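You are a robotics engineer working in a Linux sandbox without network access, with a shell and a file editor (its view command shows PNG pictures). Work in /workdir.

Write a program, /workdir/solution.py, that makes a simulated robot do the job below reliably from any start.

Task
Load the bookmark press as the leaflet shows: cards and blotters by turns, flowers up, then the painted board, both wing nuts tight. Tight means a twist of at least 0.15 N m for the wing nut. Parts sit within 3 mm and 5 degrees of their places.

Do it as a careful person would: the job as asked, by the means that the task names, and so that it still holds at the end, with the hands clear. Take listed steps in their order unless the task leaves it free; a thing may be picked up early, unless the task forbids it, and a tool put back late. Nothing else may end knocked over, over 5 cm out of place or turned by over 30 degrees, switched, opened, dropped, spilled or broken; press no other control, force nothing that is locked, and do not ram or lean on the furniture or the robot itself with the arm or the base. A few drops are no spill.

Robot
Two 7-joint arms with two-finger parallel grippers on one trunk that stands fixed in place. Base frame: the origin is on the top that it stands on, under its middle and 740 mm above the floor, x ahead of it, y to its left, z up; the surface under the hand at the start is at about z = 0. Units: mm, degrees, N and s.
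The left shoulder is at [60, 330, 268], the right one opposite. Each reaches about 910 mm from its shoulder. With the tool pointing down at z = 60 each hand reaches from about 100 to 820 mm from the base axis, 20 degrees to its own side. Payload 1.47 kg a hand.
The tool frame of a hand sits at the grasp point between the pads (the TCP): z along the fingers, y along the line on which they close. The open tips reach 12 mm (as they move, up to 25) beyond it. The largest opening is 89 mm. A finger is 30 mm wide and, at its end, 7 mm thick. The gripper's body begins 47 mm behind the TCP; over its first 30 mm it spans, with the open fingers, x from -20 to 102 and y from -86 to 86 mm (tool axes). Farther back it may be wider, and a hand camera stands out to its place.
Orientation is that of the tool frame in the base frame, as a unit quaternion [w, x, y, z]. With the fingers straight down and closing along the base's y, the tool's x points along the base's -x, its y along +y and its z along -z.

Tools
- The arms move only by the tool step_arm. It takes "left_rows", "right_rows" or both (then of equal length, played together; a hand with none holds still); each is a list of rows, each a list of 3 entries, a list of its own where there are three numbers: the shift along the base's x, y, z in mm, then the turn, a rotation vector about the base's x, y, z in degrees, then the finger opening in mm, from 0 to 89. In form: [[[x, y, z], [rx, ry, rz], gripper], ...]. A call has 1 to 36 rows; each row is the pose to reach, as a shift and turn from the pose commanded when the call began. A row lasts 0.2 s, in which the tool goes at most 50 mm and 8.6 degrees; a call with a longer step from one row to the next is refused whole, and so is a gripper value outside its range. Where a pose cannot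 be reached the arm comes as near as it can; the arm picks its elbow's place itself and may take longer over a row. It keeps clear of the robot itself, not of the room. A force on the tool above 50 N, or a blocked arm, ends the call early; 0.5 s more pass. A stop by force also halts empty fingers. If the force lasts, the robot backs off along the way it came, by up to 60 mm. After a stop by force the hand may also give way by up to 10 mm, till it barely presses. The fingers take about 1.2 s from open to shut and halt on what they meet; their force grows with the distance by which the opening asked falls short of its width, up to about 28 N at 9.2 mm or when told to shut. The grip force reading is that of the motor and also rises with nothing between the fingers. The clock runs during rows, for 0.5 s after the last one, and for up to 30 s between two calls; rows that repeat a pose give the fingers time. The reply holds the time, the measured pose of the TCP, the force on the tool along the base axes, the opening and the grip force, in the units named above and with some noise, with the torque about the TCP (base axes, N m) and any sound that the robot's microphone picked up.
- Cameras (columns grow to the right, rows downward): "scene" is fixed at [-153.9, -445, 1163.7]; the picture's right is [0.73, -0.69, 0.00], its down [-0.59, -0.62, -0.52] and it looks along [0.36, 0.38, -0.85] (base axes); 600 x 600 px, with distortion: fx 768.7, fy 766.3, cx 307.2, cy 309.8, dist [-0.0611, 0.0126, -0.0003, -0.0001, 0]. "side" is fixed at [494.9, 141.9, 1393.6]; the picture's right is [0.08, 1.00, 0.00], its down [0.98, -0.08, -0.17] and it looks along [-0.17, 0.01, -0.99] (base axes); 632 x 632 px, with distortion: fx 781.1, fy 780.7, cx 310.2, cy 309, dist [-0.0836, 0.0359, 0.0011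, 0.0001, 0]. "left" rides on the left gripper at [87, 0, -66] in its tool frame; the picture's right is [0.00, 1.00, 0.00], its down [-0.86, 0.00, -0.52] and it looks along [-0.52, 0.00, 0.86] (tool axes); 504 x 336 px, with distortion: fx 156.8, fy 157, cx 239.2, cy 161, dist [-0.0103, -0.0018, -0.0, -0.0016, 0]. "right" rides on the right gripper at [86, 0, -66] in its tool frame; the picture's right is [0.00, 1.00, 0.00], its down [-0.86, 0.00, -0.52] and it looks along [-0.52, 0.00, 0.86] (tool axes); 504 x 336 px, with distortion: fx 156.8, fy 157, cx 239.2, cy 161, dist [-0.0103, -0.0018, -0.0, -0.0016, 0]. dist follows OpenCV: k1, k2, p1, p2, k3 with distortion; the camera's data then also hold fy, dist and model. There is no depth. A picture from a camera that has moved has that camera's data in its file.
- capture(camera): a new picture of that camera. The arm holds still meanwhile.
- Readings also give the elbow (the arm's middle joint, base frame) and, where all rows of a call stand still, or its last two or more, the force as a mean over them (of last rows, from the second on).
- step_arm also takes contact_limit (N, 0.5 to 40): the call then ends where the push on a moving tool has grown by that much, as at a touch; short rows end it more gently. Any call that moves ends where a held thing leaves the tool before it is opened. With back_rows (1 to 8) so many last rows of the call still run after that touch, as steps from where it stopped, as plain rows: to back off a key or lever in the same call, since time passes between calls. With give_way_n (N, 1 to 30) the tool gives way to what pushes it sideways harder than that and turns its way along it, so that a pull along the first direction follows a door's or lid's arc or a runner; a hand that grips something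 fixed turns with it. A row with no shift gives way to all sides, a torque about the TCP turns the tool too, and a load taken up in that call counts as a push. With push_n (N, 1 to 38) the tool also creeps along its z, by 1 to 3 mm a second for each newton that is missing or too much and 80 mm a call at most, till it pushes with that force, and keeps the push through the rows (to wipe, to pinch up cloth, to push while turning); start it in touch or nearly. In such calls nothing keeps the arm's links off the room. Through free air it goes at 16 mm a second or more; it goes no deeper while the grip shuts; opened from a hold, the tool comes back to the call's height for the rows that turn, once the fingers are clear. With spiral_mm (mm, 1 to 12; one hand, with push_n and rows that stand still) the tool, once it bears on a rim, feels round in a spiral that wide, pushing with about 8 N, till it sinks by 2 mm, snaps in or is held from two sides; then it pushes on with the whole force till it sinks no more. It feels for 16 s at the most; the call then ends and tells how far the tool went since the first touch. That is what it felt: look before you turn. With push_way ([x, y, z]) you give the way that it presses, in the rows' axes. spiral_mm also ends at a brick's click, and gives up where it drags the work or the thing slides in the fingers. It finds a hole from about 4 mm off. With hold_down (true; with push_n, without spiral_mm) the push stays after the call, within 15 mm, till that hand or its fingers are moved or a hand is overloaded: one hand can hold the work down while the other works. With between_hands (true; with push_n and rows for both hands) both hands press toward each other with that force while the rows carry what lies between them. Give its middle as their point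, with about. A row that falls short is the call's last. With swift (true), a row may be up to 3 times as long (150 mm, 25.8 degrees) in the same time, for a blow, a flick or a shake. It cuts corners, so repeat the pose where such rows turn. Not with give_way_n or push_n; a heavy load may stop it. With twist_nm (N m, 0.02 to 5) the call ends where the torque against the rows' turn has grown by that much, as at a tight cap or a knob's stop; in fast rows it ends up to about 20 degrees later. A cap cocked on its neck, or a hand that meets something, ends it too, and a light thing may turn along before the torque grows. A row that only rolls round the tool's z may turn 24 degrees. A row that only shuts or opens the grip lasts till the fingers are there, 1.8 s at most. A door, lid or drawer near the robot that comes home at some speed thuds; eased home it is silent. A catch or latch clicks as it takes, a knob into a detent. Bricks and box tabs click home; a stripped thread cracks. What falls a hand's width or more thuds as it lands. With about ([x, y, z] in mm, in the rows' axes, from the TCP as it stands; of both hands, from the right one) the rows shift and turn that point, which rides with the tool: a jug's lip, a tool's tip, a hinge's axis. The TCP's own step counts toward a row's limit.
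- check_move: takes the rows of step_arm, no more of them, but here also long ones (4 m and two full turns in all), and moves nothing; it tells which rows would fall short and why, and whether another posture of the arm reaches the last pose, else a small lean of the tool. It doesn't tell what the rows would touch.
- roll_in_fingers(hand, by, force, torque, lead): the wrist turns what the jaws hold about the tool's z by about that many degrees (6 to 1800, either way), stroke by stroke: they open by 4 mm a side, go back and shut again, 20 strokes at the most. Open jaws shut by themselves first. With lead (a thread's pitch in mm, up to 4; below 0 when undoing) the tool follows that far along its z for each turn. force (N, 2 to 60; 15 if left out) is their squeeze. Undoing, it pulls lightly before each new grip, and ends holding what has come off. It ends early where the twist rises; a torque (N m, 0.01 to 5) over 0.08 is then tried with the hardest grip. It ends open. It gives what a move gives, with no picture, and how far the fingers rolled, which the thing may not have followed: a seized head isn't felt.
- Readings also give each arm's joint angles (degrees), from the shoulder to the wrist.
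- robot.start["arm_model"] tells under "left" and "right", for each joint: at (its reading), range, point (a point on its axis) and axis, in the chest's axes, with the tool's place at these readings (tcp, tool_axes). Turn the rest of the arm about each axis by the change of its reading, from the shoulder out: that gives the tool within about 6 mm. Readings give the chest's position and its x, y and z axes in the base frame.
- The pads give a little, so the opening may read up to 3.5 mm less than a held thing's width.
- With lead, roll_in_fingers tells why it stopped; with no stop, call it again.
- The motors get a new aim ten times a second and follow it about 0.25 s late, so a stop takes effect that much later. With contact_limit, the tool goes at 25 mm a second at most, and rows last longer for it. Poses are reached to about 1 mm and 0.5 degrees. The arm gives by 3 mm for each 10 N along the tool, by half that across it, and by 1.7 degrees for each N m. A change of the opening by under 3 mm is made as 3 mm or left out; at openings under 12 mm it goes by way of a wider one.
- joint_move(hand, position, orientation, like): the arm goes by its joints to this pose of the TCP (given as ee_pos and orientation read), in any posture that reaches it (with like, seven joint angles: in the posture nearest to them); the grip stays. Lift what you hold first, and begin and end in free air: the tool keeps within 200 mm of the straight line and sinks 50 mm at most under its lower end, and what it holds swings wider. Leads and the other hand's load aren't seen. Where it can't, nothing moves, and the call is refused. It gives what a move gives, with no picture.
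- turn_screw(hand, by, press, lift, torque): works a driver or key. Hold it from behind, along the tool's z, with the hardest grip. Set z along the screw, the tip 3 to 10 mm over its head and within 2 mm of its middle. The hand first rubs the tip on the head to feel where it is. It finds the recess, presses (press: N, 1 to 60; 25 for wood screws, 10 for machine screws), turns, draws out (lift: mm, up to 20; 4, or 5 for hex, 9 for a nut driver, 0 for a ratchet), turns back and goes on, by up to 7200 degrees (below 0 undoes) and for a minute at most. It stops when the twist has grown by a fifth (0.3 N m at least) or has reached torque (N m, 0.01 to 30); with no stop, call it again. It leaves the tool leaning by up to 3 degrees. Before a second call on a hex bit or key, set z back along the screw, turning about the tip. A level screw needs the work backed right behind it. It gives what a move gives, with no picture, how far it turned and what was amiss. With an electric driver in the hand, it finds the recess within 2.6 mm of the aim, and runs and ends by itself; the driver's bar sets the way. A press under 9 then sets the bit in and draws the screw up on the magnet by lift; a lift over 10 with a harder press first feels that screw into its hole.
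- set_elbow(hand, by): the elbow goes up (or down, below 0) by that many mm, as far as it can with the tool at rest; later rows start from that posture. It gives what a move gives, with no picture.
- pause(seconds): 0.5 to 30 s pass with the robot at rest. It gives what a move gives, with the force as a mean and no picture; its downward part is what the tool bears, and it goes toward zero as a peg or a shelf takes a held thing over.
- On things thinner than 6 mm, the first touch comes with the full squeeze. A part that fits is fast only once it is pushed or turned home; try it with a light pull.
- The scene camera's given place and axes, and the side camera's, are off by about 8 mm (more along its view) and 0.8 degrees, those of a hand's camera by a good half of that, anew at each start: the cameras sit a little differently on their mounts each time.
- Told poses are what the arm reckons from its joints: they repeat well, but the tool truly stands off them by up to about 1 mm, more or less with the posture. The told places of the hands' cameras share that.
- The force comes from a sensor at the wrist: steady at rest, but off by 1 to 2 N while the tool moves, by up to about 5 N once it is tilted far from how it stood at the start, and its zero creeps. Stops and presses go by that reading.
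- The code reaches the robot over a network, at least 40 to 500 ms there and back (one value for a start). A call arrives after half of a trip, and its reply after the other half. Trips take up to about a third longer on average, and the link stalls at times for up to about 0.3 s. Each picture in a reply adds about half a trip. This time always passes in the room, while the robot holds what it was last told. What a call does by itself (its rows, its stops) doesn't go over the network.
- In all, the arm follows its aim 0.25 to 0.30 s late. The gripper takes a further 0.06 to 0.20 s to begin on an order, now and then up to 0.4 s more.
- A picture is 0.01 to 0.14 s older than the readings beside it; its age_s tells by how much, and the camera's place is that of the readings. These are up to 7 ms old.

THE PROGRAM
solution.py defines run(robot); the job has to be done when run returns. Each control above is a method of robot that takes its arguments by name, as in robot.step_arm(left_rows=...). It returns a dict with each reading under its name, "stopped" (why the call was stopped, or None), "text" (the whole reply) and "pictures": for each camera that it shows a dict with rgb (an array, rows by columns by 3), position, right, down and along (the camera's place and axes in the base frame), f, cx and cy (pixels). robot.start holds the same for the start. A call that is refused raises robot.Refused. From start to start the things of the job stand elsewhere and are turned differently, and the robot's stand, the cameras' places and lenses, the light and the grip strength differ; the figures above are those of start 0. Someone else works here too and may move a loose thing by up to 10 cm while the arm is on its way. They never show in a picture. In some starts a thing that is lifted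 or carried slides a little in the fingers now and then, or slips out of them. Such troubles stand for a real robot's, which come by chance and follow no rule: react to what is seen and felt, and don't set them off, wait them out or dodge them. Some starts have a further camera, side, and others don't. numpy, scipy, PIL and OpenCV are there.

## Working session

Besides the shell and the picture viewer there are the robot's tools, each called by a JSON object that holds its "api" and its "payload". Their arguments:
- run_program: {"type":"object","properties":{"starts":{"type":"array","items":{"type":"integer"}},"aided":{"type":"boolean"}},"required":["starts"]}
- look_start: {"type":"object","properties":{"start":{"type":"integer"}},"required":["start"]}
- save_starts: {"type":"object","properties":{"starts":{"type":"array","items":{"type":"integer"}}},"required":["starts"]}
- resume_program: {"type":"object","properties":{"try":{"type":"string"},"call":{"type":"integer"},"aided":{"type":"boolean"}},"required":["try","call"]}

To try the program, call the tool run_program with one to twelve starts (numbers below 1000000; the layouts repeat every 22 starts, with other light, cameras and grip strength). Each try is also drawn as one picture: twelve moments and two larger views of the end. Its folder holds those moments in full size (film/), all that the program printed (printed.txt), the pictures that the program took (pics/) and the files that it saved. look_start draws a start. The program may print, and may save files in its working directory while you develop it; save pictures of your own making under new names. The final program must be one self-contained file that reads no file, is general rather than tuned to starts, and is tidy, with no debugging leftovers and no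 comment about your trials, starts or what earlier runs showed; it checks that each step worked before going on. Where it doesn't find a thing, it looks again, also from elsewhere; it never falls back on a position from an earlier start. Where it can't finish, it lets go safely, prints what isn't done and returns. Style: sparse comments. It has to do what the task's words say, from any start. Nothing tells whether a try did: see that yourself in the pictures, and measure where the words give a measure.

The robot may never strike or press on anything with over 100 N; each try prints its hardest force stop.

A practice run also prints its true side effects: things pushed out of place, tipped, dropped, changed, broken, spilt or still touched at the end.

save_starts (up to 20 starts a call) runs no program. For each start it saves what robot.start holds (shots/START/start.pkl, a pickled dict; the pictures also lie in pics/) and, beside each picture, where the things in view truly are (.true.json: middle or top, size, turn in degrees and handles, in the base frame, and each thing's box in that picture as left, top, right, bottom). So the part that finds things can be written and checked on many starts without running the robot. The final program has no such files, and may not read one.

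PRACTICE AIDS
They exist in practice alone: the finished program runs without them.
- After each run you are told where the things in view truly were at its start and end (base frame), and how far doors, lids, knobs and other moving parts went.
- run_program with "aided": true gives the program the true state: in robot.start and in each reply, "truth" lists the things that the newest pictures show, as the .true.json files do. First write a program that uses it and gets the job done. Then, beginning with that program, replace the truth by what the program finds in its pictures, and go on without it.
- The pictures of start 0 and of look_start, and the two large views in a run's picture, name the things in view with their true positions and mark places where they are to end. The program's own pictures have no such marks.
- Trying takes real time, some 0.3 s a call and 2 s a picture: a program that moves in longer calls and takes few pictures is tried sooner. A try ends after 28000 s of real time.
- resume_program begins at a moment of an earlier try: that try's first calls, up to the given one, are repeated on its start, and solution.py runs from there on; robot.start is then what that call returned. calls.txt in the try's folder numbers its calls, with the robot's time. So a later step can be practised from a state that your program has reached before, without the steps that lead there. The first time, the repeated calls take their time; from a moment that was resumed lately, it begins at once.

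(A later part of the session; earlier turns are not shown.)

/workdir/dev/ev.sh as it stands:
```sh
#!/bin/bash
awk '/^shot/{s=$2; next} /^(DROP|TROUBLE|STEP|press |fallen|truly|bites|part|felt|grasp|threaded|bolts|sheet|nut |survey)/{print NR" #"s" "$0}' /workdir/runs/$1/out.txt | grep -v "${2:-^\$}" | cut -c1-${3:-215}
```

{"api": "run_program", "payload": {"starts": [0,1,4,5,7,8,10,11,13,16,19,21], "aided": true}}

```text
start 0: the program ran to its end; ended at 2518 s after 1598 calls; force stops 0; side effects: none; picture: runs/031_start0/film.png
truly, at the start (base frame, mm): press base middle [313.0, 151.0, 25.0], turned -97.0 degrees; corrugated card middle [217.0, 442.0, 20.0], turned -90.0 degrees; daisy blotter middle [294.0, -108.0, 19.0], turned -90.0 degrees; corrugated card middle [303.0, 442.0, 20.0], turned -90.0 degrees; fern blotter middle [380.0, -108.0, 20.0], turned -90.0 degrees; corrugated card middle [389.0, 442.0, 20.0], turned -90.0 degrees; painted board middle [440.0, -132.0, 25.0], turned 71.0 degrees; wing nut middle [147.0, 35.0, 5.0], turned 45.0 degrees; wing nut middle [217.0, -220.0, 12.0], turned -166.0 degrees; blotter tray middle [356.0, -108.0, 9.0], turned -90.0 degrees; bookmark press leaflet middle [624.0, 150.0, 133.0], turned -90.0 degrees
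truly, at the end (base frame, mm): press base middle [262.0, 153.0, 25.0], turned -98.0 degrees; corrugated card middle [263.0, 152.0, 29.0], turned -98.0 degrees; daisy blotter middle [261.0, 152.0, 19.0], turned -98.0 degrees; corrugated card middle [261.0, 152.0, 22.0], turned -98.0 degrees; fern blotter middle [262.0, 152.0, 25.0], turned -98.0 degrees; corrugated card middle [261.0, 152.0, 16.0], turned -98.0 degrees; painted board middle [262.0, 152.0, 37.0], turned -98.0 degrees; wing nut middle [147.0, 35.0, 5.0], turned 45.0 degrees; wing nut middle [217.0, -220.0, 12.0], turned -166.0 degrees; card tray middle [303.0, 442.0, 9.0], turned -90.0 degrees
Looking again: dropped.
Looking again: dropped.
Looking again: the left hand did not arrive (stopped in row 3 (left hand): the held thing left the tool; the commanded pose is now the measured one).
Looking again: dropped.
Looking again: the left hand did not arrive (stopped in row 12 (left hand): the held thing left the tool; the commanded pose is now the measured one).
Looking again: the fern is not where it was.
Looking again: dropped.
Looking again: the left hand did not arrive (stopped in row 7 (left hand): the held thing left the tool; the commanded pose is now the measured one).
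Looking again: dropped.
Looking again: the left hand did not arrive (stopped in row 13 (left hand): the held thing left the tool; the commanded pose is now the measured one).
The press is loaded and both wing nuts are tight.

start 1: the program ran to its end; ended at 1333 s after 924 calls; force stops 0; side effects: none; picture: runs/031_start1/film.png
truly, at the start (base frame, mm): press base middle [350.0, 131.0, 25.0], turned -116.0 degrees; corrugated card middle [222.0, 461.0, 20.0], turned -102.0 degrees; daisy blotter middle [293.0, -130.0, 19.0], turned -90.0 degrees; corrugated card middle [306.0, 442.0, 20.0], turned -102.0 degrees; fern blotter middle [379.0, -130.0, 19.0], turned -90.0 degrees; corrugated card middle [390.0, 423.0, 20.0], turned -102.0 degrees; painted board middle [481.0, -165.0, 25.0], turned -34.0 degrees; wing nut middle [196.0, 147.0, 5.0], turned -19.0 degrees; wing nut middle [145.0, -154.0, 5.0], turned 147.0 degrees; blotter tray middle [355.0, -130.0, 9.0], turned -90.0 degrees; bookmark press leaflet middle [624.0, 148.0, 133.0], turned -90.0 degrees
truly, at the end (base frame, mm): press base middle [350.0, 131.0, 25.0], turned -115.0 degrees; corrugated card middle [350.0, 132.0, 29.0], turned 65.0 degrees; daisy blotter middle [350.0, 131.0, 19.0], turned -116.0 degrees; corrugated card middle [350.0, 132.0, 22.0], turned -115.0 degrees; fern blotter middle [351.0, 132.0, 25.0], turned -115.0 degrees; corrugated card middle [350.0, 132.0, 16.0], turned 64.0 degrees; painted board middle [349.0, 131.0, 37.0], turned 65.0 degrees; wing nut middle [196.0, 147.0, 5.0], turned -19.0 degrees; wing nut middle [145.0, -154.0, 5.0], turned 147.0 degrees; card tray middle [307.0, 442.0, 9.0], turned -102.0 degrees
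Looking again: dropped.
Looking again: dropped.
Looking again: dropped.
Looking again: dropped.
Looking again: dropped.
The press is loaded and both wing nuts are tight.

start 4: the program ran to its end; ended at 1766 s after 1010 calls; force stops 0; side effects: none; picture: runs/031_start4/film.png
truly, at the start (base frame, mm): press base middle [406.0, 124.0, 25.0], turned 168.0 degrees; corrugated card middle [241.0, 348.0, 20.0], turned -77.0 degrees; daisy blotter middle [293.0, -130.0, 19.0], turned -90.0 degrees; corrugated card middle [324.0, 367.0, 20.0], turned -77.0 degrees; fern blotter middle [379.0, -130.0, 19.0], turned -90.0 degrees; corrugated card middle [408.0, 386.0, 20.0], turned -77.0 degrees; painted board middle [434.0, -154.0, 26.0], turned 0.0 degrees; wing nut middle [141.0, -26.0, 5.0], turned -119.0 degrees; wing nut middle [114.0, -143.0, 5.0], turned -69.0 degrees; bookmark press leaflet middle [629.0, 131.0, 133.0], turned -89.0 degrees; blotter tray middle [355.0, -130.0, 9.0], turned -90.0 degrees; card tray middle [324.0, 367.0, 9.0], turned -77.0 degrees
truly, at the end (base frame, mm): press base middle [373.0, 139.0, 25.0], turned 169.0 degrees; corrugated card middle [374.0, 140.0, 29.0], turned -11.0 degrees; daisy blotter middle [374.0, 140.0, 19.0], turned -11.0 degrees; corrugated card middle [374.0, 139.0, 22.0], turned 169.0 degrees; fern blotter middle [374.0, 139.0, 25.0], turned -11.0 degrees; corrugated card middle [374.0, 138.0, 16.0], turned -11.0 degrees; painted board middle [373.0, 140.0, 37.0], turned -11.0 degrees; wing nut middle [141.0, -26.0, 5.0], turned -119.0 degrees; wing nut middle [114.0, -143.0, 5.0], turned -69.0 degrees; card tray middle [324.0, 367.0, 9.0], turned -77.0 degrees
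Looking again: dropped.
Looking again: dropped.
Looking again: dropped.
Looking again: dropped.
The press is loaded and both wing nuts are tight.

start 5: the program ran to its end; ended at 1676 s after 1143 calls; force stops 0; side effects: none; picture: runs/031_start5/film.png
truly, at the start (base frame, mm): press base middle [72.0, 130.0, 25.0], turned 1.0 degrees; corrugated card middle [210.0, 468.0, 20.0], turned -95.0 degrees; daisy blotter middle [243.0, -80.0, 19.0], turned -90.0 degrees; corrugated card middle [296.0, 461.0, 20.0], turned -95.0 degrees; fern blotter middle [329.0, -80.0, 19.0], turned -90.0 degrees; corrugated card middle [381.0, 454.0, 20.0], turned -95.0 degrees; painted board middle [416.0, -134.0, 25.0], turned 162.0 degrees; wing nut middle [200.0, 61.0, 9.0], turned -16.0 degrees; wing nut middle [37.0, -142.0, 5.0], turned -144.0 degrees; bookmark press leaflet middle [574.0, 200.0, 133.0], turned -90.0 degrees; blotter tray middle [305.0, -80.0, 9.0], turned -90.0 degrees
truly, at the end (base frame, mm): press base middle [278.0, 250.0, 25.0], turned 17.0 degrees; corrugated card middle [278.0, 251.0, 29.0], turned -163.0 degrees; daisy blotter middle [278.0, 250.0, 19.0], turned -163.0 degrees; corrugated card middle [278.0, 251.0, 22.0], turned 17.0 degrees; fern blotter middle [278.0, 251.0, 25.0], turned -163.0 degrees; corrugated card middle [278.0, 250.0, 16.0], turned 17.0 degrees; painted board middle [278.0, 250.0, 37.0], turned -163.0 degrees; wing nut middle [200.0, 61.0, 9.0], turned -16.0 degrees; wing nut middle [37.0, -142.0, 5.0], turned -144.0 degrees; card tray middle [296.0, 461.0, 9.0], turned -95.0 degrees
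Looking again: dropped.
Looking again: dropped.
Looking again: dropped.
Looking again: dropped.
Looking again: dropped.
The press is loaded and both wing nuts are tight.

start 7: the program ran to its end; ended at 2456 s after 1700 calls; force stops 1, the hardest at 50 N; side effects: none; picture: runs/031_start7/film.png
truly, at the start (base frame, mm): press base middle [292.0, 150.0, 25.0], turned -17.0 degrees; corrugated card middle [130.0, 530.0, 20.0], turned -91.0 degrees; daisy blotter middle [219.0, -72.0, 19.0], turned -94.0 degrees; corrugated card middle [216.0, 529.0, 20.0], turned -91.0 degrees; fern blotter middle [305.0, -78.0, 19.0], turned -94.0 degrees; corrugated card middle [302.0, 528.0, 20.0], turned -91.0 degrees; painted board middle [337.0, -56.0, 26.0], turned 13.0 degrees; wing nut middle [137.0, 151.0, 5.0], turned -65.0 degrees; wing nut middle [152.0, -96.0, 11.0], turned -74.0 degrees; bookmark press leaflet middle [567.0, 166.0, 133.0], turned -88.0 degrees; blotter tray middle [281.0, -77.0, 9.0], turned -94.0 degrees
truly, at the end (base frame, mm): press base middle [328.0, 235.0, 25.0], turned -12.0 degrees; corrugated card middle [130.0, 530.0, 20.0], turned -91.0 degrees; daisy blotter middle [318.0, 168.0, 1.0], turned 165.0 degrees; corrugated card middle [216.0, 529.0, 20.0], turned -91.0 degrees; fern blotter middle [309.0, -6.0, 19.0], turned -106.0 degrees; corrugated card middle [328.0, 235.0, 16.0], turned 168.0 degrees; painted board middle [337.0, -316.0, 6.0], turned 178.0 degrees; wing nut middle [137.0, 151.0, 5.0], turned -65.0 degrees; wing nut middle [155.0, 9.0, 11.0], turned -86.0 degrees; card tray middle [216.0, 529.0, 9.0], turned -91.0 degrees
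Looking again: dropped.
Looking again: dropped.
Looking again: the daisy does not stay in the fingers.
Looking again: the daisy does not stay in the fingers.
Looking again: the daisy does not stay in the fingers.
Stopped: the daisy does not stay in the fingers. Not done: layer 2 (daisy), layer 3 (card), layer 4 (fern), layer 5 (card), layer 6 (board).

start 8: the program ran to its end; ended at 1412 s after 1058 calls; force stops 0; side effects: none; picture: runs/031_start8/film.png
truly, at the start (base frame, mm): press base middle [231.0, 222.0, 25.0], turned 94.0 degrees; corrugated card middle [231.0, 544.0, 20.0], turned -102.0 degrees; daisy blotter middle [293.0, -80.0, 19.0], turned -90.0 degrees; corrugated card middle [315.0, 526.0, 20.0], turned -102.0 degrees; fern blotter middle [379.0, -80.0, 19.0], turned -90.0 degrees; corrugated card middle [399.0, 508.0, 20.0], turned -102.0 degrees; painted board middle [467.0, -106.0, 24.0], turned 81.0 degrees; wing nut middle [186.0, 31.0, 8.0], turned 33.0 degrees; wing nut middle [169.0, -71.0, 5.0], turned 103.0 degrees; bookmark press leaflet middle [624.0, 200.0, 133.0], turned -90.0 degrees; blotter tray middle [355.0, -80.0, 9.0], turned -90.0 degrees
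truly, at the end (base frame, mm): press base middle [270.0, 201.0, 25.0], turned 79.0 degrees; corrugated card middle [270.0, 202.0, 29.0], turned 79.0 degrees; daisy blotter middle [271.0, 201.0, 19.0], turned -101.0 degrees; corrugated card middle [270.0, 200.0, 22.0], turned 79.0 degrees; fern blotter middle [270.0, 200.0, 25.0], turned -101.0 degrees; corrugated card middle [270.0, 200.0, 16.0], turned -101.0 degrees; painted board middle [271.0, 202.0, 37.0], turned -101.0 degrees; wing nut middle [186.0, 31.0, 8.0], turned 33.0 degrees; wing nut middle [169.0, -71.0, 5.0], turned 103.0 degrees; card tray middle [315.0, 526.0, 9.0], turned -102.0 degrees
Looking again: dropped.
Looking again: dropped.
Looking again: the card does not go over the bolts.
Looking again: dropped.
Looking again: the card does not go over the bolts.
The press is loaded and both wing nuts are tight.

start 10: the program ran to its end; ended at 1971 s after 1247 calls; force stops 0; side effects: none; picture: runs/031_start10/film.png
truly, at the start (base frame, mm): press base middle [209.0, 113.0, 25.0], turned 24.0 degrees; corrugated card middle [217.0, 453.0, 20.0], turned -87.0 degrees; daisy blotter middle [293.0, -130.0, 19.0], turned -90.0 degrees; corrugated card middle [303.0, 457.0, 20.0], turned -87.0 degrees; fern blotter middle [379.0, -131.0, 25.0], turned -90.0 degrees; corrugated card middle [389.0, 461.0, 20.0], turned -87.0 degrees; painted board middle [425.0, -216.0, 22.0], turned 22.0 degrees; wing nut middle [216.0, -93.0, 12.0], turned -92.0 degrees; wing nut middle [83.0, -182.0, 5.0], turned -124.0 degrees; blotter tray middle [355.0, -130.0, 9.0], turned -90.0 degrees; bookmark press leaflet middle [624.0, 150.0, 133.0], turned -90.0 degrees
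truly, at the end (base frame, mm): press base middle [213.0, 102.0, 25.0], turned 24.0 degrees; corrugated card middle [213.0, 103.0, 29.0], turned -156.0 degrees; daisy blotter middle [214.0, 102.0, 19.0], turned 24.0 degrees; corrugated card middle [214.0, 102.0, 22.0], turned -156.0 degrees; fern blotter middle [214.0, 102.0, 25.0], turned 24.0 degrees; corrugated card middle [214.0, 102.0, 16.0], turned -156.0 degrees; painted board middle [214.0, 103.0, 37.0], turned -156.0 degrees; wing nut middle [216.0, -93.0, 12.0], turned -92.0 degrees; wing nut middle [83.0, -182.0, 5.0], turned -124.0 degrees; card tray middle [303.0, 457.0, 9.0], turned -87.0 degrees
Looking again: dropped.
Looking again: dropped.
Looking again: dropped.
Looking again: dropped.
Looking again: dropped.
Looking again: the stack is not as high as it should be.
The press is loaded and both wing nuts are tight.

start 11: the program ran to its end; ended at 1326 s after 938 calls; force stops 0; side effects: none; picture: runs/031_start11/film.png
truly, at the start (base frame, mm): press base middle [242.0, 171.0, 25.0], turned -86.0 degrees; corrugated card middle [256.0, 456.0, 20.0], turned -83.0 degrees; daisy blotter middle [249.0, -118.0, 19.0], turned -96.0 degrees; corrugated card middle [342.0, 467.0, 20.0], turned -83.0 degrees; fern blotter middle [335.0, -128.0, 20.0], turned -96.0 degrees; corrugated card middle [427.0, 477.0, 20.0], turned -83.0 degrees; painted board middle [388.0, -162.0, 25.0], turned -113.0 degrees; wing nut middle [147.0, -81.0, 8.0], turned 119.0 degrees; wing nut middle [201.0, -346.0, 5.0], turned 147.0 degrees; blotter tray middle [311.0, -125.0, 9.0], turned -96.0 degrees; bookmark press leaflet middle [630.0, 248.0, 133.0], turned -91.0 degrees
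truly, at the end (base frame, mm): press base middle [234.0, 168.0, 25.0], turned -86.0 degrees; corrugated card middle [235.0, 167.0, 29.0], turned -86.0 degrees; daisy blotter middle [234.0, 169.0, 19.0], turned -85.0 degrees; corrugated card middle [233.0, 168.0, 22.0], turned -86.0 degrees; fern blotter middle [233.0, 167.0, 25.0], turned -86.0 degrees; corrugated card middle [233.0, 168.0, 16.0], turned -85.0 degrees; painted board middle [234.0, 167.0, 37.0], turned -86.0 degrees; wing nut middle [147.0, -81.0, 8.0], turned 119.0 degrees; wing nut middle [201.0, -346.0, 5.0], turned 147.0 degrees; card tray middle [342.0, 467.0, 9.0], turned -83.0 degrees
Looking again: dropped.
Looking again: dropped.
Looking again: dropped.
Looking again: dropped.
The press is loaded and both wing nuts are tight.

start 13: the program ran to its end; ended at 869 s after 677 calls; force stops 0; side effects: none; picture: runs/031_start13/film.png
truly, at the start (base frame, mm): press base middle [229.0, -92.0, 25.0], turned 41.0 degrees; corrugated card middle [200.0, 171.0, 20.0], turned -88.0 degrees; daisy blotter middle [293.0, -430.0, 19.0], turned -90.0 degrees; corrugated card middle [286.0, 173.0, 20.0], turned -88.0 degrees; fern blotter middle [379.0, -430.0, 19.0], turned -90.0 degrees; corrugated card middle [372.0, 176.0, 20.0], turned -88.0 degrees; painted board middle [417.0, -411.0, 26.0], turned 69.0 degrees; wing nut middle [220.0, -314.0, 12.0], turned 162.0 degrees; wing nut middle [123.0, -604.0, 5.0], turned 106.0 degrees; bookmark press leaflet middle [614.0, -46.0, 133.0], turned -91.0 degrees; blotter tray middle [355.0, -430.0, 9.0], turned -90.0 degrees; card tray middle [286.0, 173.0, 9.0], turned -88.0 degrees
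truly, at the end (base frame, mm): press base middle [230.0, -92.0, 25.0], turned 40.0 degrees; corrugated card middle [230.0, -92.0, 22.0], turned -140.0 degrees; daisy blotter middle [230.0, -91.0, 19.0], turned 40.0 degrees; corrugated card middle [230.0, -92.0, 29.0], turned -140.0 degrees; fern blotter middle [230.0, -91.0, 25.0], turned 40.0 degrees; corrugated card middle [231.0, -92.0, 16.0], turned -140.0 degrees; painted board middle [230.0, -92.0, 37.0], turned -140.0 degrees; wing nut middle [220.0, -314.0, 12.0], turned 162.0 degrees; wing nut middle [123.0, -604.0, 5.0], turned 106.0 degrees; blotter tray middle [355.0, -430.0, 9.0], turned -90.0 degrees
Looking again: dropped.
Looking again: dropped.
Looking again: dropped.
The press is loaded and both wing nuts are tight.

start 16: the program ran to its end; ended at 1749 s after 1221 calls; force stops 0; side effects: none; picture: runs/031_start16/film.png
truly, at the start (base frame, mm): press base middle [380.0, 106.0, 25.0], turned -110.0 degrees; corrugated card middle [241.0, 390.0, 20.0], turned -83.0 degrees; daisy blotter middle [293.0, -180.0, 19.0], turned -90.0 degrees; corrugated card middle [326.0, 401.0, 20.0], turned -83.0 degrees; fern blotter middle [379.0, -180.0, 20.0], turned -90.0 degrees; corrugated card middle [412.0, 411.0, 20.0], turned -83.0 degrees; painted board middle [439.0, -165.0, 25.0], turned -80.0 degrees; wing nut middle [83.0, -97.0, 5.0], turned 111.0 degrees; wing nut middle [285.0, -360.0, 5.0], turned -63.0 degrees; bookmark press leaflet middle [629.0, 135.0, 133.0], turned -90.0 degrees; blotter tray middle [355.0, -180.0, 9.0], turned -90.0 degrees
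truly, at the end (base frame, mm): press base middle [383.0, 105.0, 25.0], turned -109.0 degrees; corrugated card middle [382.0, 104.0, 29.0], turned 71.0 degrees; daisy blotter middle [383.0, 105.0, 19.0], turned -109.0 degrees; corrugated card middle [384.0, 105.0, 22.0], turned -109.0 degrees; fern blotter middle [383.0, 104.0, 25.0], turned -109.0 degrees; corrugated card middle [383.0, 104.0, 16.0], turned -109.0 degrees; painted board middle [383.0, 105.0, 37.0], turned -108.0 degrees; wing nut middle [83.0, -97.0, 5.0], turned 111.0 degrees; wing nut middle [285.0, -360.0, 5.0], turned -63.0 degrees; card tray middle [326.0, 401.0, 9.0], turned -83.0 degrees
Looking again: dropped.
Looking again: dropped.
Looking again: the daisy does not go over the bolts.
Looking again: dropped.
Looking again: the card is askew in the fingers.
Looking again: the right hand did not arrive (stopped in row 13 (right hand): the held thing left the tool; the commanded pose is now the measured one).
The press is loaded and both wing nuts are tight.

start 19: the program ran to its end; ended at 1122 s after 726 calls; force stops 0; side effects: none; picture: runs/031_start19/film.png
truly, at the start (base frame, mm): press base middle [373.0, 144.0, 25.0], turned 126.0 degrees; corrugated card middle [204.0, 472.0, 20.0], turned -90.0 degrees; daisy blotter middle [233.0, -141.0, 19.0], turned -91.0 degrees; corrugated card middle [290.0, 473.0, 20.0], turned -90.0 degrees; fern blotter middle [318.0, -147.0, 25.0], turned -91.0 degrees; corrugated card middle [376.0, 473.0, 20.0], turned -90.0 degrees; painted board middle [339.0, -211.0, 25.0], turned -140.0 degrees; wing nut middle [179.0, 61.0, 5.0], turned -167.0 degrees; wing nut middle [35.0, -111.0, 5.0], turned 131.0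 degrees; bookmark press leaflet middle [581.0, 161.0, 133.0], turned -91.0 degrees; blotter tray middle [295.0, -146.0, 9.0], turned -92.0 degrees
truly, at the end (base frame, mm): press base middle [374.0, 145.0, 25.0], turned 126.0 degrees; corrugated card middle [374.0, 145.0, 29.0], turned 127.0 degrees; daisy blotter middle [374.0, 144.0, 19.0], turned -54.0 degrees; corrugated card middle [374.0, 145.0, 22.0], turned 126.0 degrees; fern blotter middle [374.0, 145.0, 25.0], turned -54.0 degrees; corrugated card middle [373.0, 145.0, 16.0], turned 127.0 degrees; painted board middle [374.0, 145.0, 37.0], turned -53.0 degrees; wing nut middle [179.0, 61.0, 5.0], turned -167.0 degrees; wing nut middle [35.0, -111.0, 5.0], turned 131.0 degrees; card tray middle [290.0, 473.0, 9.0], turned -90.0 degrees
Looking again: dropped.
Looking again: dropped.
Looking again: dropped.
Looking again: dropped.
The press is loaded and both wing nuts are tight.

start 21: the program ran to its end; ended at 1272 s after 985 calls; force stops 0; side effects: none; picture: runs/031_start21/film.png
truly, at the start (base frame, mm): press base middle [374.0, 243.0, 25.0], turned -144.0 degrees; corrugated card middle [225.0, 478.0, 20.0], turned -91.0 degrees; daisy blotter middle [293.0, -130.0, 19.0], turned -90.0 degrees; corrugated card middle [311.0, 477.0, 20.0], turned -91.0 degrees; fern blotter middle [379.0, -130.0, 22.0], turned -89.0 degrees; corrugated card middle [397.0, 475.0, 20.0], turned -91.0 degrees; painted board middle [441.0, -43.0, 23.0], turned 64.0 degrees; wing nut middle [360.0, 100.0, 5.0], turned 47.0 degrees; wing nut middle [108.0, -147.0, 5.0], turned 71.0 degrees; bookmark press leaflet middle [627.0, 172.0, 133.0], turned -90.0 degrees; blotter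 tray middle [355.0, -130.0, 9.0], turned -90.0 degrees; card tray middle [311.0, 477.0, 9.0], turned -91.0 degrees
truly, at the end (base frame, mm): press base middle [368.0, 253.0, 25.0], turned -147.0 degrees; corrugated card middle [367.0, 253.0, 29.0], turned -147.0 degrees; daisy blotter middle [368.0, 253.0, 19.0], turned -147.0 degrees; corrugated card middle [367.0, 253.0, 22.0], turned -147.0 degrees; fern blotter middle [367.0, 253.0, 25.0], turned -147.0 degrees; corrugated card middle [367.0, 253.0, 16.0], turned -147.0 degrees; painted board middle [368.0, 254.0, 37.0], turned 33.0 degrees; wing nut middle [360.0, 100.0, 5.0], turned 47.0 degrees; wing nut middle [108.0, -147.0, 5.0], turned 71.0 degrees; card tray middle [311.0, 477.0, 9.0], turned -91.0 degrees
Looking again: dropped.
Looking again: dropped.
Looking again: dropped.
Looking again: dropped.
Looking again: dropped.
The press is loaded and both wing nuts are tight.
```

```bash
cd /workdir; cat runs/031_*/out.txt | grep '^felt' | awk '{d=$2-$3; printf "%s:%.1f\n",$3,d}' | sort | uniq -c | awk '{printf "%s(%s) ",$2,$1}'; echo; dev/ev.sh 031_start7 'bolts\|survey\|bites\|^.*grasp' 170 | sed -n 1,60p
```

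```text
14.0:-0.1(1) 14.0:0.1(4) 14.0:0.3(3) 14.0:0.4(1) 14.0:3.7(1) 14.0:4.3(1) 18.0:-0.1(3) 18.0:-0.2(2) 18.0:0.0(4) 18.0:0.1(6) 18.0:0.2(4) 18.0:0.3(2) 20.5:-0.1(1) 20.5:-0.5(1) 20.5:0.0(1) 20.5:0.1(3) 20.5:0.2(5) 20.5:0.3(7) 20.5:0.5(1) 20.5:0.8(1) 24.5:-0.1(4) 24.5:-0.2(6) 24.5:-0.3(2) 24.5:-0.4(1) 24.5:0.0(3) 24.5:0.1(2) 24.5:0.2(2) 24.5:0.4(1) 27.0:-0.1(3) 27.0:-0.2(2) 27.0:0.0(1) 27.0:0.1(5) 27.0:0.2(3) 27.0:0.3(1) 27.0:0.4(2) 27.0:0.5(1) 27.0:1.0(1) 31.0:-0.1(2) 31.0:-0.2(3) 31.0:-0.3(1) 31.0:-0.4(8) 31.0:-0.5(2) 31.0:-0.6(1) 31.0:0.0(2) 41.0:0.9(1) 41.0:1.5(1) 41.0:1.6(1) 41.0:1.7(2) 41.0:1.8(1) 41.0:1.9(3) 41.0:2.0(1) 41.0:2.1(1) 41.0:2.5(1) 
1 # STEP finding the press and making room for the hands real 0
68 #14 press left 0 [291.45 150.91 14. 163.01 0. 0. ] [ 0.04 -2.91 -4.56 -0.21 0.32 -0.1 ] ('T', [292.0, 150.0, 25.0], -17.0, 0)
78 #14 press strain 0.1722382198308435
110 #21 press right 0 [292.08 151.12 14. 163.14 0. 0. ] [-1.1 3.02 1.51 0.01 -0.12 -0.12] ('T', [292.0, 150.0, 25.0], -17.0, 0)
111 #21 STEP taking the painted board off the blotters real 111
128 #23 sheet [337.39 -55.45 31.56 13.41 0.86 0.47] ('T', [337.0, -56.0, 26.0], 13.0, 1)
148 #25 STEP layer 1 (card) real 144
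160 #27 press left 0 [291.9 150.91 14. 162.94 0. 0. ]  ('T', [292.0, 150.0, 25.0], -17.0, 0)
173 #30 sheet [301.03 527.44 21.93 89.41 0.01 -2.55] ('T', [302.0, 528.0, 20.0], -91.0, 0)
189 #32 DROP 1 card 0 [-3.94 0.49 68.4 1.34 -0.11 0.02] ('T', [292.0, 150.0, 53.0], 164.0, 0) ('T', [292.0, 150.0, 25.0], -17.0, 0)
190 #32 TROUBLE dropped
209 #35 fallen card [ 0.01 1.03 41.29 1.89 0.07 -0.33] 0.28
210 #35 truly ('T', [292.0, 150.0, 53.0], 164.0, 0) ('T', [292.0, 150.0, 25.0], -17.0, 0)
237 #38 fallen card [ -2.08 0.48 24.28 1.72 -11.23 2.75] 0.15
238 #38 truly ('T', [293.0, 149.0, 36.0], 164.0, 12) ('T', [292.0, 150.0, 25.0], -17.0, 0)
301 #49 press left 0 [291.85 151.31 14. 163.22 0. 0. ]  ('T', [292.0, 150.0, 25.0], -17.0, 0)
307 #49 felt 14.1 14.0
327 #51 press left 0 [291.9 151.14 14. 163. 0. 0. ]  ('T', [292.0, 150.0, 25.0], -17.0, 0)
341 #54 sheet [293.45 288.99 3.56 0.7 -0.04 -0.46] ('T', [294.0, 289.0, 2.0], -180.0, 0)
359 #57 threaded 0 [ 0.14 0.06 -6.41 -0.03 0.38 -0.18] ('T', [292.0, 151.0, 47.0], 163.0, 1) ('T', [292.0, 150.0, 25.0], -17.0, 0)
368 #57 felt 18.0 18.0
370 #57 STEP layer 2 (daisy) real 336
385 #59 press right 1 [292.42 150.98 18. 163.34 0. 0. ]  ('T', [292.0, 150.0, 25.0], -17.0, 0)
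398 #62 sheet [219.37 -71.66 20.52 86.19 -0.11 0.55] ('T', [219.0, -72.0, 19.0], -94.0, 0)
413 #64 DROP 2 daisy 2 [-15.59 4.76 66.7 8.31 -0.03 -0.34] ('T', [295.0, 105.0, 13.0], 163.0, 25) ('T', [292.0, 150.0, 25.0], -17.0, 0)
414 #64 TROUBLE dropped
434 #67 fallen daisy [-16.7 43.97 -4.68 0.4 0.01 -23.12] 0.62
435 #67 truly ('T', [295.0, 105.0, 13.0], 163.0, 25) ('T', [292.0, 150.0, 25.0], -17.0, 0)
437 #67 part sweep [ -1.55 -14. 0. 0. -0. 0. ]
459 #70 press left 1 [290.6 151.48 18. 163.38 0. 0. ]  ('T', [292.0, 150.0, 25.0], -17.0, 0)
460 #70 fallen daisy [-20.31 64.48 -5.48 12.72 -0.08 -21.03] 0.45
461 #70 truly ('T', [289.0, 85.0, 12.0], 176.0, 23) ('T', [292.0, 150.0, 25.0], -17.0, 0)
463 #70 part [ -4.44 -14.87 0. ] [1.06 0.07]
485 #73 press left 1 [293.24 156.87 18. 162.94 0. 0. ]  ('T', [294.0, 155.0, 25.0], -17.0, 0)
486 #73 fallen daisy [-19.35 66.99 -4.63 13.24 1.58 -10.81] 0.45
487 #73 truly ('T', [290.0, 87.0, 11.0], 176.0, 11) ('T', [294.0, 155.0, 25.0], -17.0, 0)
510 #76 press left 1 [292.89 156.58 18. 162.96 0. 0. ]  ('T', [294.0, 155.0, 25.0], -17.0, 0)
511 #76 fallen daisy [-17.94 61.7 -5.89 10.79 0.74 -16.75] 0.51
512 #76 truly ('T', [291.0, 93.0, 12.0], 173.0, 17) ('T', [294.0, 155.0, 25.0], -17.0, 0)
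514 #76 part sweep [-48. -14. 0. 0. -0. 0.]
537 #79 press left 1 [292.32 156.6 18. 163.06 0. 0. ]  ('T', [294.0, 156.0, 25.0], -17.0, 0)
538 #79 fallen daisy [-20.41 69.79 -9.46 10.11 -0.08 -11.99] 0.5
539 #79 truly ('T', [290.0, 84.0, 8.0], 173.0, 15) ('T', [294.0, 156.0, 25.0], -17.0, 0)
564 #82 press left 1 [293.74 160.7 18. 166.06 0. 0. ]  ('T', [295.0, 160.0, 25.0], -15.0, 0)
565 #82 fallen daisy [-16.26 65.65 -9.3 7.01 -0.01 -12.89] 0.51
566 #82 truly ('T', [293.0, 93.0, 8.0], 173.0, 15) ('T', [295.0, 160.0, 25.0], -15.0, 0)
568 #82 part [ -3.61 -14.56 0. ] [1.03 0.11]
590 #85 press left 1 [296.87 166.59 18. 166.26 0. 0. ]  ('T', [297.0, 166.0, 25.0], -14.0, 0)
591 #85 fallen daisy [-14.29 70.99 -15.13 6.82 -0.17 0.14] 0.46
592 #85 truly ('T', [293.0, 95.0, 1.0], 173.0, 0) ('T', [297.0, 166.0, 25.0], -14.0, 0)
620 #88 press left 1 [296.99 167.1 18. 166.6 0. 0. ]  ('T', [297.0, 166.0, 25.0], -14.0, 0)
621 #88 fallen daisy [-13.76 65.87 -15.04 6.16 -0.26 0.01] 0.52
622 #88 truly ('T', [294.0, 100.0, 1.0], 173.0, 0) ('T', [297.0, 166.0, 25.0], -14.0, 0)
624 #88 part [ -3.48 -14.59 0. ] [0.82 0.11]
684 #99 press left 1 [299.37 173.86 18. 167.36 0. 0. ]  ('T', [300.0, 173.0, 25.0], -13.0, 0)
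690 #99 felt 18.0 18.0
710 #101 press left 1 [299.52 173.56 18. 167.43 0. 0. ]  ('T', [300.0, 173.0, 25.0], -13.0, 0)
723 #104 sheet [294.08 100.19 3.57 172.81 0.15 0.13] ('T', [294.0, 100.0, 1.0], 173.0, 0)
750 #107 sheet [295.56 108.8 2.67 172.44 0.01 1.08] ('T', [296.0, 108.0, 1.0], 172.0, 0)
777 #110 sheet [295.2 101.17 2.93 171.89 0.08 -0.56] ('T', [295.0, 101.0, 1.0], 172.0, 0)
```

```bash
cd /workdir && dev/ev.sh 031_start7 'bolts\|survey\|bites\|^.*grasp' 170 | sed -n 61,140p; sed -n 722,780p runs/031_start7/out.txt | grep -v 'elbow\|^fit' | cut -c1-180
```

```text
804 #113 sheet [296.87 109.48 2.34 172.36 0.02 0.84] ('T', [297.0, 109.0, 1.0], 172.0, 0)
831 #116 sheet [295.87 101.82 2.72 172.11 0.03 -0.54] ('T', [296.0, 102.0, 1.0], 172.0, 0)
850 #117 TROUBLE the daisy does not stay in the fingers
867 #120 press left 1 [299.53 173.98 18. 168.17 0. 0. ]  ('T', [300.0, 174.0, 25.0], -12.0, 0)
868 #120 fallen daisy [-12.11 63.45 -15.23 4.02 -0.06 0.36] 0.6
869 #120 truly ('T', [298.0, 110.0, 1.0], 172.0, 0) ('T', [300.0, 174.0, 25.0], -12.0, 0)
871 #120 part [ -3.39 -16.2 0. ] [1.23 0.21]
894 #123 press left 1 [302.38 180.28 18. 167.95 0. 0. ]  ('T', [302.0, 180.0, 25.0], -12.0, 0)
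895 #123 fallen daisy [-11.2 69.5 -14.82 4.28 -0.31 0.3 ] 0.51
896 #123 truly ('T', [298.0, 110.0, 1.0], 172.0, 0) ('T', [302.0, 180.0, 25.0], -12.0, 0)
920 #126 press left 1 [302.06 180.11 18. 167.91 0. 0. ]  ('T', [302.0, 180.0, 25.0], -12.0, 0)
921 #126 fallen daisy [-11.12 69.6 -14.96 4.72 -0.2 0.02] 0.55
922 #126 truly ('T', [298.0, 110.0, 1.0], 172.0, 0) ('T', [302.0, 180.0, 25.0], -12.0, 0)
924 #126 part [ -3.14 -14.67 0. ] [1.2 0.11]
948 #129 press left 1 [304.84 185.73 18. 167.98 0. 0. ]  ('T', [305.0, 185.0, 25.0], -12.0, 0)
949 #129 fallen daisy [ -9.5 75.37 -15.09 4.9 -0.23 0.02] 0.44
950 #129 truly ('T', [298.0, 110.0, 1.0], 172.0, 0) ('T', [305.0, 185.0, 25.0], -12.0, 0)
974 #132 press left 1 [304.46 185.59 18. 167.9 0. 0. ]  ('T', [305.0, 185.0, 25.0], -12.0, 0)
975 #132 fallen daisy [ -9.65 74.66 -15.14 5. -0.09 0.38] 0.53
976 #132 truly ('T', [298.0, 110.0, 1.0], 173.0, 0) ('T', [305.0, 185.0, 25.0], -12.0, 0)
978 #132 part [ -3.14 -14.67 0. ] [1.22 0.06]
999 #135 press left 1 [308.07 191.62 18. 167.9 0. 0. ]  ('T', [308.0, 191.0, 25.0], -12.0, 0)
1000 #135 fallen daisy [ -7.26 81.16 -14.03 6.5 0.67 -0.63] 0.08
1001 #135 truly ('T', [298.0, 110.0, 1.0], 173.0, 0) ('T', [308.0, 191.0, 25.0], -12.0, 0)
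1024 #138 press left 1 [307.21 191.71 18. 167.83 0. 0. ]  ('T', [308.0, 191.0, 25.0], -12.0, 0)
1025 #138 fallen daisy [ -8.37 79.62 -15.13 5.64 0.18 -0.12] 0.45
1026 #138 truly ('T', [298.0, 112.0, 1.0], 172.0, 0) ('T', [308.0, 191.0, 25.0], -12.0, 0)
1028 #138 part [ -3.16 -14.66 0. ] [1.2 0.2]
1050 #141 press left 1 [311.07 198.02 18. 167.96 0. 0. ]  ('T', [310.0, 197.0, 25.0], -12.0, 0)
1051 #141 fallen daisy [ -4.77 84.26 -12.04 8.38 1.51 -1.67] -0.33
1052 #141 truly ('T', [298.0, 112.0, 1.0], 172.0, 0) ('T', [310.0, 197.0, 25.0], -12.0, 0)
1102 #152 press left 1 [310.14 198.82 18. 168. 0. 0. ]  ('T', [310.0, 197.0, 25.0], -12.0, 0)
1108 #152 felt 17.9 18.0
1128 #154 press left 1 [310.5 198.32 18. 168.06 0. 0. ]  ('T', [310.0, 197.0, 25.0], -12.0, 0)
1141 #157 sheet [298.16 112.29 3.23 172.56 -0. 0.27] ('T', [298.0, 112.0, 1.0], 172.0, 0)
1168 #160 sheet [301.36 127.4 3.46 172.84 0.2 -0.64] ('T', [301.0, 127.0, 1.0], 173.0, 0)
1195 #163 sheet [303.34 134.82 3.36 172.37 0.1 0.55] ('T', [304.0, 135.0, 1.0], 172.0, 0)
1222 #166 sheet [303.15 127.9 3.46 171.92 0.23 -0.58] ('T', [303.0, 128.0, 1.0], 172.0, 0)
1249 #169 sheet [305.39 136.06 2.03 172.14 0.01 -0.79] ('T', [306.0, 136.0, 1.0], 172.0, 0)
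1268 #170 TROUBLE the daisy does not stay in the fingers
1285 #173 press left 1 [309.95 200.03 18. 168.25 0. 0. ]  ('T', [311.0, 199.0, 25.0], -12.0, 0)
1286 #173 fallen daisy [-10.73 71.07 -15.27 3.91 -0.13 0.03] 0.58
1287 #173 truly ('T', [305.0, 129.0, 1.0], 172.0, 0) ('T', [311.0, 199.0, 25.0], -12.0, 0)
1315 #176 press left 1 [309.88 200.08 18. 168.24 0. 0. ]  ('T', [311.0, 199.0, 25.0], -12.0, 0)
1316 #176 fallen daisy [-10.42 67.17 -15.22 4.25 0.01 0.55] 0.57
1317 #176 truly ('T', [306.0, 132.0, 1.0], 172.0, 0) ('T', [311.0, 199.0, 25.0], -12.0, 0)
1319 #176 part [ -3.06 -14.68 0. ] [1.04 0.15]
1342 #179 press left 1 [312.55 204.26 18. 168.29 0. 0. ]  ('T', [312.0, 204.0, 25.0], -12.0, 0)
1343 #179 fallen daisy [ -8.72 72.17 -15.29 4.37 0.08 0.16] 0.45
1344 #179 truly ('T', [306.0, 132.0, 1.0], 172.0, 0) ('T', [312.0, 204.0, 25.0], -12.0, 0)
1367 #182 press left 1 [312.08 202.48 18. 168.15 0. 0. ]  ('T', [312.0, 203.0, 25.0], -12.0, 0)
1368 #182 fallen daisy [ -9.32 64.34 -14.86 3.66 -0.28 -0.22] 0.55
1369 #182 truly ('T', [307.0, 138.0, 1.0], 172.0, 0) ('T', [312.0, 203.0, 25.0], -12.0, 0)
1371 #182 part [ -3.22 -15.33 0. ] [1.01 0.14]
1392 #185 press left 1 [315.51 208.33 18. 168.2 0. 0. ]  ('T', [314.0, 208.0, 25.0], -12.0, 0)
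1393 #185 fallen daisy [ -7.04 71. -15.19 3.87 -0.06 -0.29] 0.45
1394 #185 truly ('T', [307.0, 138.0, 1.0], 172.0, 0) ('T', [314.0, 208.0, 25.0], -12.0, 0)
1419 #188 press left 1 [315.39 205.85 18. 168.77 0. 0. ]  ('T', [315.0, 205.0, 25.0], -11.0, 0)
1420 #188 fallen daisy [ -5.72 62.01 -15.07 2.97 -0.19 -0.22] 0.55
1421 #188 truly ('T', [308.0, 144.0, 1.0], 171.0, 0) ('T', [315.0, 205.0, 25.0], -11.0, 0)
1423 #188 part [ -3.5 -17.64 0. ] [1.2 0.24]
1444 #191 press left 1 [318.7 213.54 18. 168.57 0. 0. ]  ('T', [318.0, 213.0, 25.0], -12.0, 0)
1445 #191 fallen daisy [ -4.77 69.96 -15.25 3.21 -0.07 0.28] 0.45
1446 #191 truly ('T', [308.0, 144.0, 1.0], 171.0, 0) ('T', [318.0, 213.0, 25.0], -12.0, 0)
1471 #194 press left 1 [317.86 212.08 18. 168.53 0. 0. ]  ('T', [318.0, 212.0, 25.0], -12.0, 0)
1472 #194 fallen daisy [ -5.24 62.7 -14.74 2.29 -0.23 -0.74] 0.54
1473 #194 truly ('T', [310.0, 150.0, 1.0], 170.0, 0) ('T', [318.0, 212.0, 25.0], -12.0, 0)
1475 #194 part [ -3.44 -16.96 0. ] [1.18 0.15]
1536 #205 press left 1 [320.88 218.8 18. 168.55 0. 0. ]  ('T', [320.0, 218.0, 25.0], -12.0, 0)
1542 #205 felt 17.9 18.0
1565 #207 press right 1 [321.31 219.14 18. 168.56 0. 0. ]  ('T', [320.0, 218.0, 25.0], -12.0, 0)
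1578 #210 sheet [310.15 151. 6.15 -9.22 0.48 -7.5 ] ('T', [310.0, 150.0, 1.0], 170.0, 0)
1605 #213 sheet [310.25 150.01 1.8 -9.5 -0.33 0.7 ] ('T', [310.0, 150.0, 1.0], 170.0, 0)
1632 #216 sheet [312.87 162.19 2.24 -9.22 -0.26 -0.07] ('T', [312.0, 161.0, 1.0], 170.0, 0)
1659 #219 sheet [311.81 155.63 3.78 -9.47 0.15 -1.03] ('T', [311.0, 155.0, 1.0], 170.0, 0)
1687 #222 sheet [310.5 149.62 3.09 -9.42 -0.09 -1.42] ('T', [310.0, 149.0, 1.0], 170.0, 0)
1706 #223 TROUBLE the daisy does not stay in the fingers
1727 #226 press left 1 [320.52 221.23 18. 169.33 0. 0. ]  ('T', [321.0, 221.0, 25.0], -11.0, 0)
1728 #226 fallen daisy [ -4.2 63.71 -15.28 0.4 -0.05 0.27] 0.61
1729 #226 truly ('T', [312.0, 158.0, 1.0], 169.0, 0) ('T', [321.0, 221.0, 25.0], -11.0, 0)
sheet [294.08 100.19 3.57 172.81 0.15 0.13] ('T', [294.0, 100.0, 1.0], 173.0, 0)
  l 844.4 [298.2 99.3 67.4 172.89 -0.22 0.13] 66.1 [0.6, -0.7, 0.6] 0.02   
grasp [-4. 0. 18.73 -0. -0. 0. ] [0.3 0.35 0.41 0.46 0.49 0.5 0.51 0.52 0.48 0.26 0.23 0.24 0.22 0.22 0.18 0.2 0.21 0.14]
shot 105
  l 847.4 [298.3 99.9 31.2 173.12 -0.1 0.24] 66.1 [0.9, -1.1, 0.7] 0.03 {'contact_limit': 4} stopped in row 10 (left hand): touch 
  l 849.4 [298.6 99.3 30. 173.01 0.14 0.34] 66.4 [0.7, -1.4, 5.2] -0.01 {'push_n': 5}  
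  l 851.7 [299.9 97. 34.1 172.89 0.15 0.56] 51.5 [-0.9, -4.2, 7.6] 0.05 {'push_n': 8}  
  l 853.3 [299.7 97.3 34.1 172.89 0.16 0.68] 65.5 [0.5, -0.8, 0.5] 0.02   
  l 854.4 [298. 100. 60.7 172.89 0.11 -0.12] 65.5 [0.1, -0.3, 0.5] 0.02   
  l 856.0 [298.2 99.7 61. 172.89 0.11 -0.12] 14.0 [0.3, -0.5, 0.5] 0.02   
  l 857.3 [295.2 109.9 86.6 172.78 -0.45 0.14] 13.7 [0.5, -0.4, 1.0] 0.03   
  l 860.2 [295.5 109.9 37.4 172.78 -0.45 0.14] 13.7 [0.4, -0.6, 0.9] 0.02 {'contact_limit': 3}  
  l 862.6 [295.6 109.8 27.6 172.78 -0.45 0.14] 13.7 [0.2, -0.7, 0.5] 0.02 {'contact_limit': 3} stopped in row 9 (left hand): touch 
  l 863.9 [295.8 109.7 27.3 172.78 -0.34 0.02] 14.0 [-1.6, 0.6, 6.6] 0.02 {'push_n': 5}  
  l 865.3 [297.3 121. 27.6 172.66 -0.1 0.24] 13.7 [0.0, -1.8, 2.9] 0.01 {'push_n': 5}  
  l 866.3 [296.7 122.7 65.8 172.78 -0.34 0.14] 14.0 [0.5, -0.7, 0.3] 0.02   
  l 868.4 [296.6 121.8 65.6 172.78 -0.34 0.14] 88.8 [0.4, -0.7, 0.5] 0.02   
  l 869.7 [284.1 97.6 109.7 172.89 0.23 -0.01] 88.8 [0.5, -0.7, 0.3] 0.02   
shot 106
  l 871.9 [235.8 51.2 109.6 132.82 0.28 -0.5 ] 88.8 [0.3, -0.4, 0.6] 0.02   
shot 107
sheet [295.56 108.8 2.67 172.44 0.01 1.08] ('T', [296.0, 108.0, 1.0], 172.0, 0)
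  l 874.5 [300.3 108.5 67.2 172.66 0.11 -0.01] 65.5 [0.0, -0.6, 0.8] 0.02   
grasp [-4. 0. 19.63 -0. -0. 0. ] [0.58 0.62 0.67 0.73 0.74 0.75 0.76 0.76 0.77 0.54 0.53 0.52 0.5 0.49 0.41 0.37 0.31 0.32]
shot 108
  l 877.2 [299.6 108. 37.5 172.43 0.11 -0.12] 66.1 [0.8, -0.4, 1.4] 0.01 {'contact_limit': 4} stopped in row 9 (left hand): touch 
  l 879.0 [299.7 107.9 37.3 172.55 0.09 -0.35] 66.1 [-0.4, -0.6, 4.8] 0.05 {'push_n': 5}  
  l 881.2 [299.9 108.1 37.3 172.43 0.34 -0.02] 52.1 [-0.8, -0.4, 6.4] 0.04 {'push_n': 8}  
  l 883.0 [299.8 108. 37.5 172.55 0.45 -0.14] 66.4 [0.4, -0.3, 0.7] 0.02   
  l 884.0 [299.5 108. 64.4 172.66 0.02 0.34] 66.4 [0.4, -1.1, 0.6] 0.02   
  l 885.6 [299.5 107.9 64.2 172.66 0.01 0.23] 13.7 [0.5, -1.1, 0.7] 0.02   
  l 887.0 [294.2 99. 86. 172.32 0.09 -0.35] 13.7 [0.4, -0.6, 0.4] 0.02   
  l 889.8 [294.1 99.1 36.7 172.32 0.09 -0.35] 13.7 [0.3, -0.1, 0.3] 0.03 {'contact_limit': 3}  
  l 892.1 [294.1 98.9 27.6 172.43 0.09 -0.35] 13.7 [0.1, -0.6, 0.6] 0.03 {'contact_limit': 3} stopped in row 8 (left hand): touch 
  l 893.3 [294.2 98.9 27.4 172.32 0.09 -0.35] 13.7 [-2.4, -0.8, 6.2] 0.03 {'push_n': 5}  
  l 894.8 [293. 88.1 27.6 172.43 0.09 -0.35] 13.2 [0.2, 2.3, 6.9] 0.02 {'push_n': 5}  
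  l 895.8 [292.3 87.5 66. 172.32 0.21 -0.36] 13.7 [0.3, -0.4, 0.1] 0.02   
  l 897.9 [292.3 87.4 66.1 172.32 0.21 -0.36] 88.8 [0.3, -0.5, -0.2] 0.02   
  l 899.1 [282.3 83.7 110.9 172.43 0.11 -0.12] 88.8 [0.1, -0.7, 0.3] 0.02   
shot 109
  l 900.6 [ 283.8 153.9 111.4 -167.71 -0.04 0.34] 88.8 [0.5, -0.5, 0.5] 0.02   
shot 110
sheet [295.2 101.17 2.93 171.89 0.08 -0.56] ('T', [295.0, 101.0, 1.0], 172.0, 0)
  l 902.8 [299.1 100.7 67.9 171.85 -0.24 -0.1 ] 65.5 [0.0, -0.9, 1.1] 0.03   
grasp [-4. 0. 19.37 0. -0. 0. ] [0.4 0.48 0.52 0.54 0.56 0.56 0.58 0.61 0.55 0.32 0.3 0.19 0.15 0.1 0.03 0.01 0.04 0.05]
```

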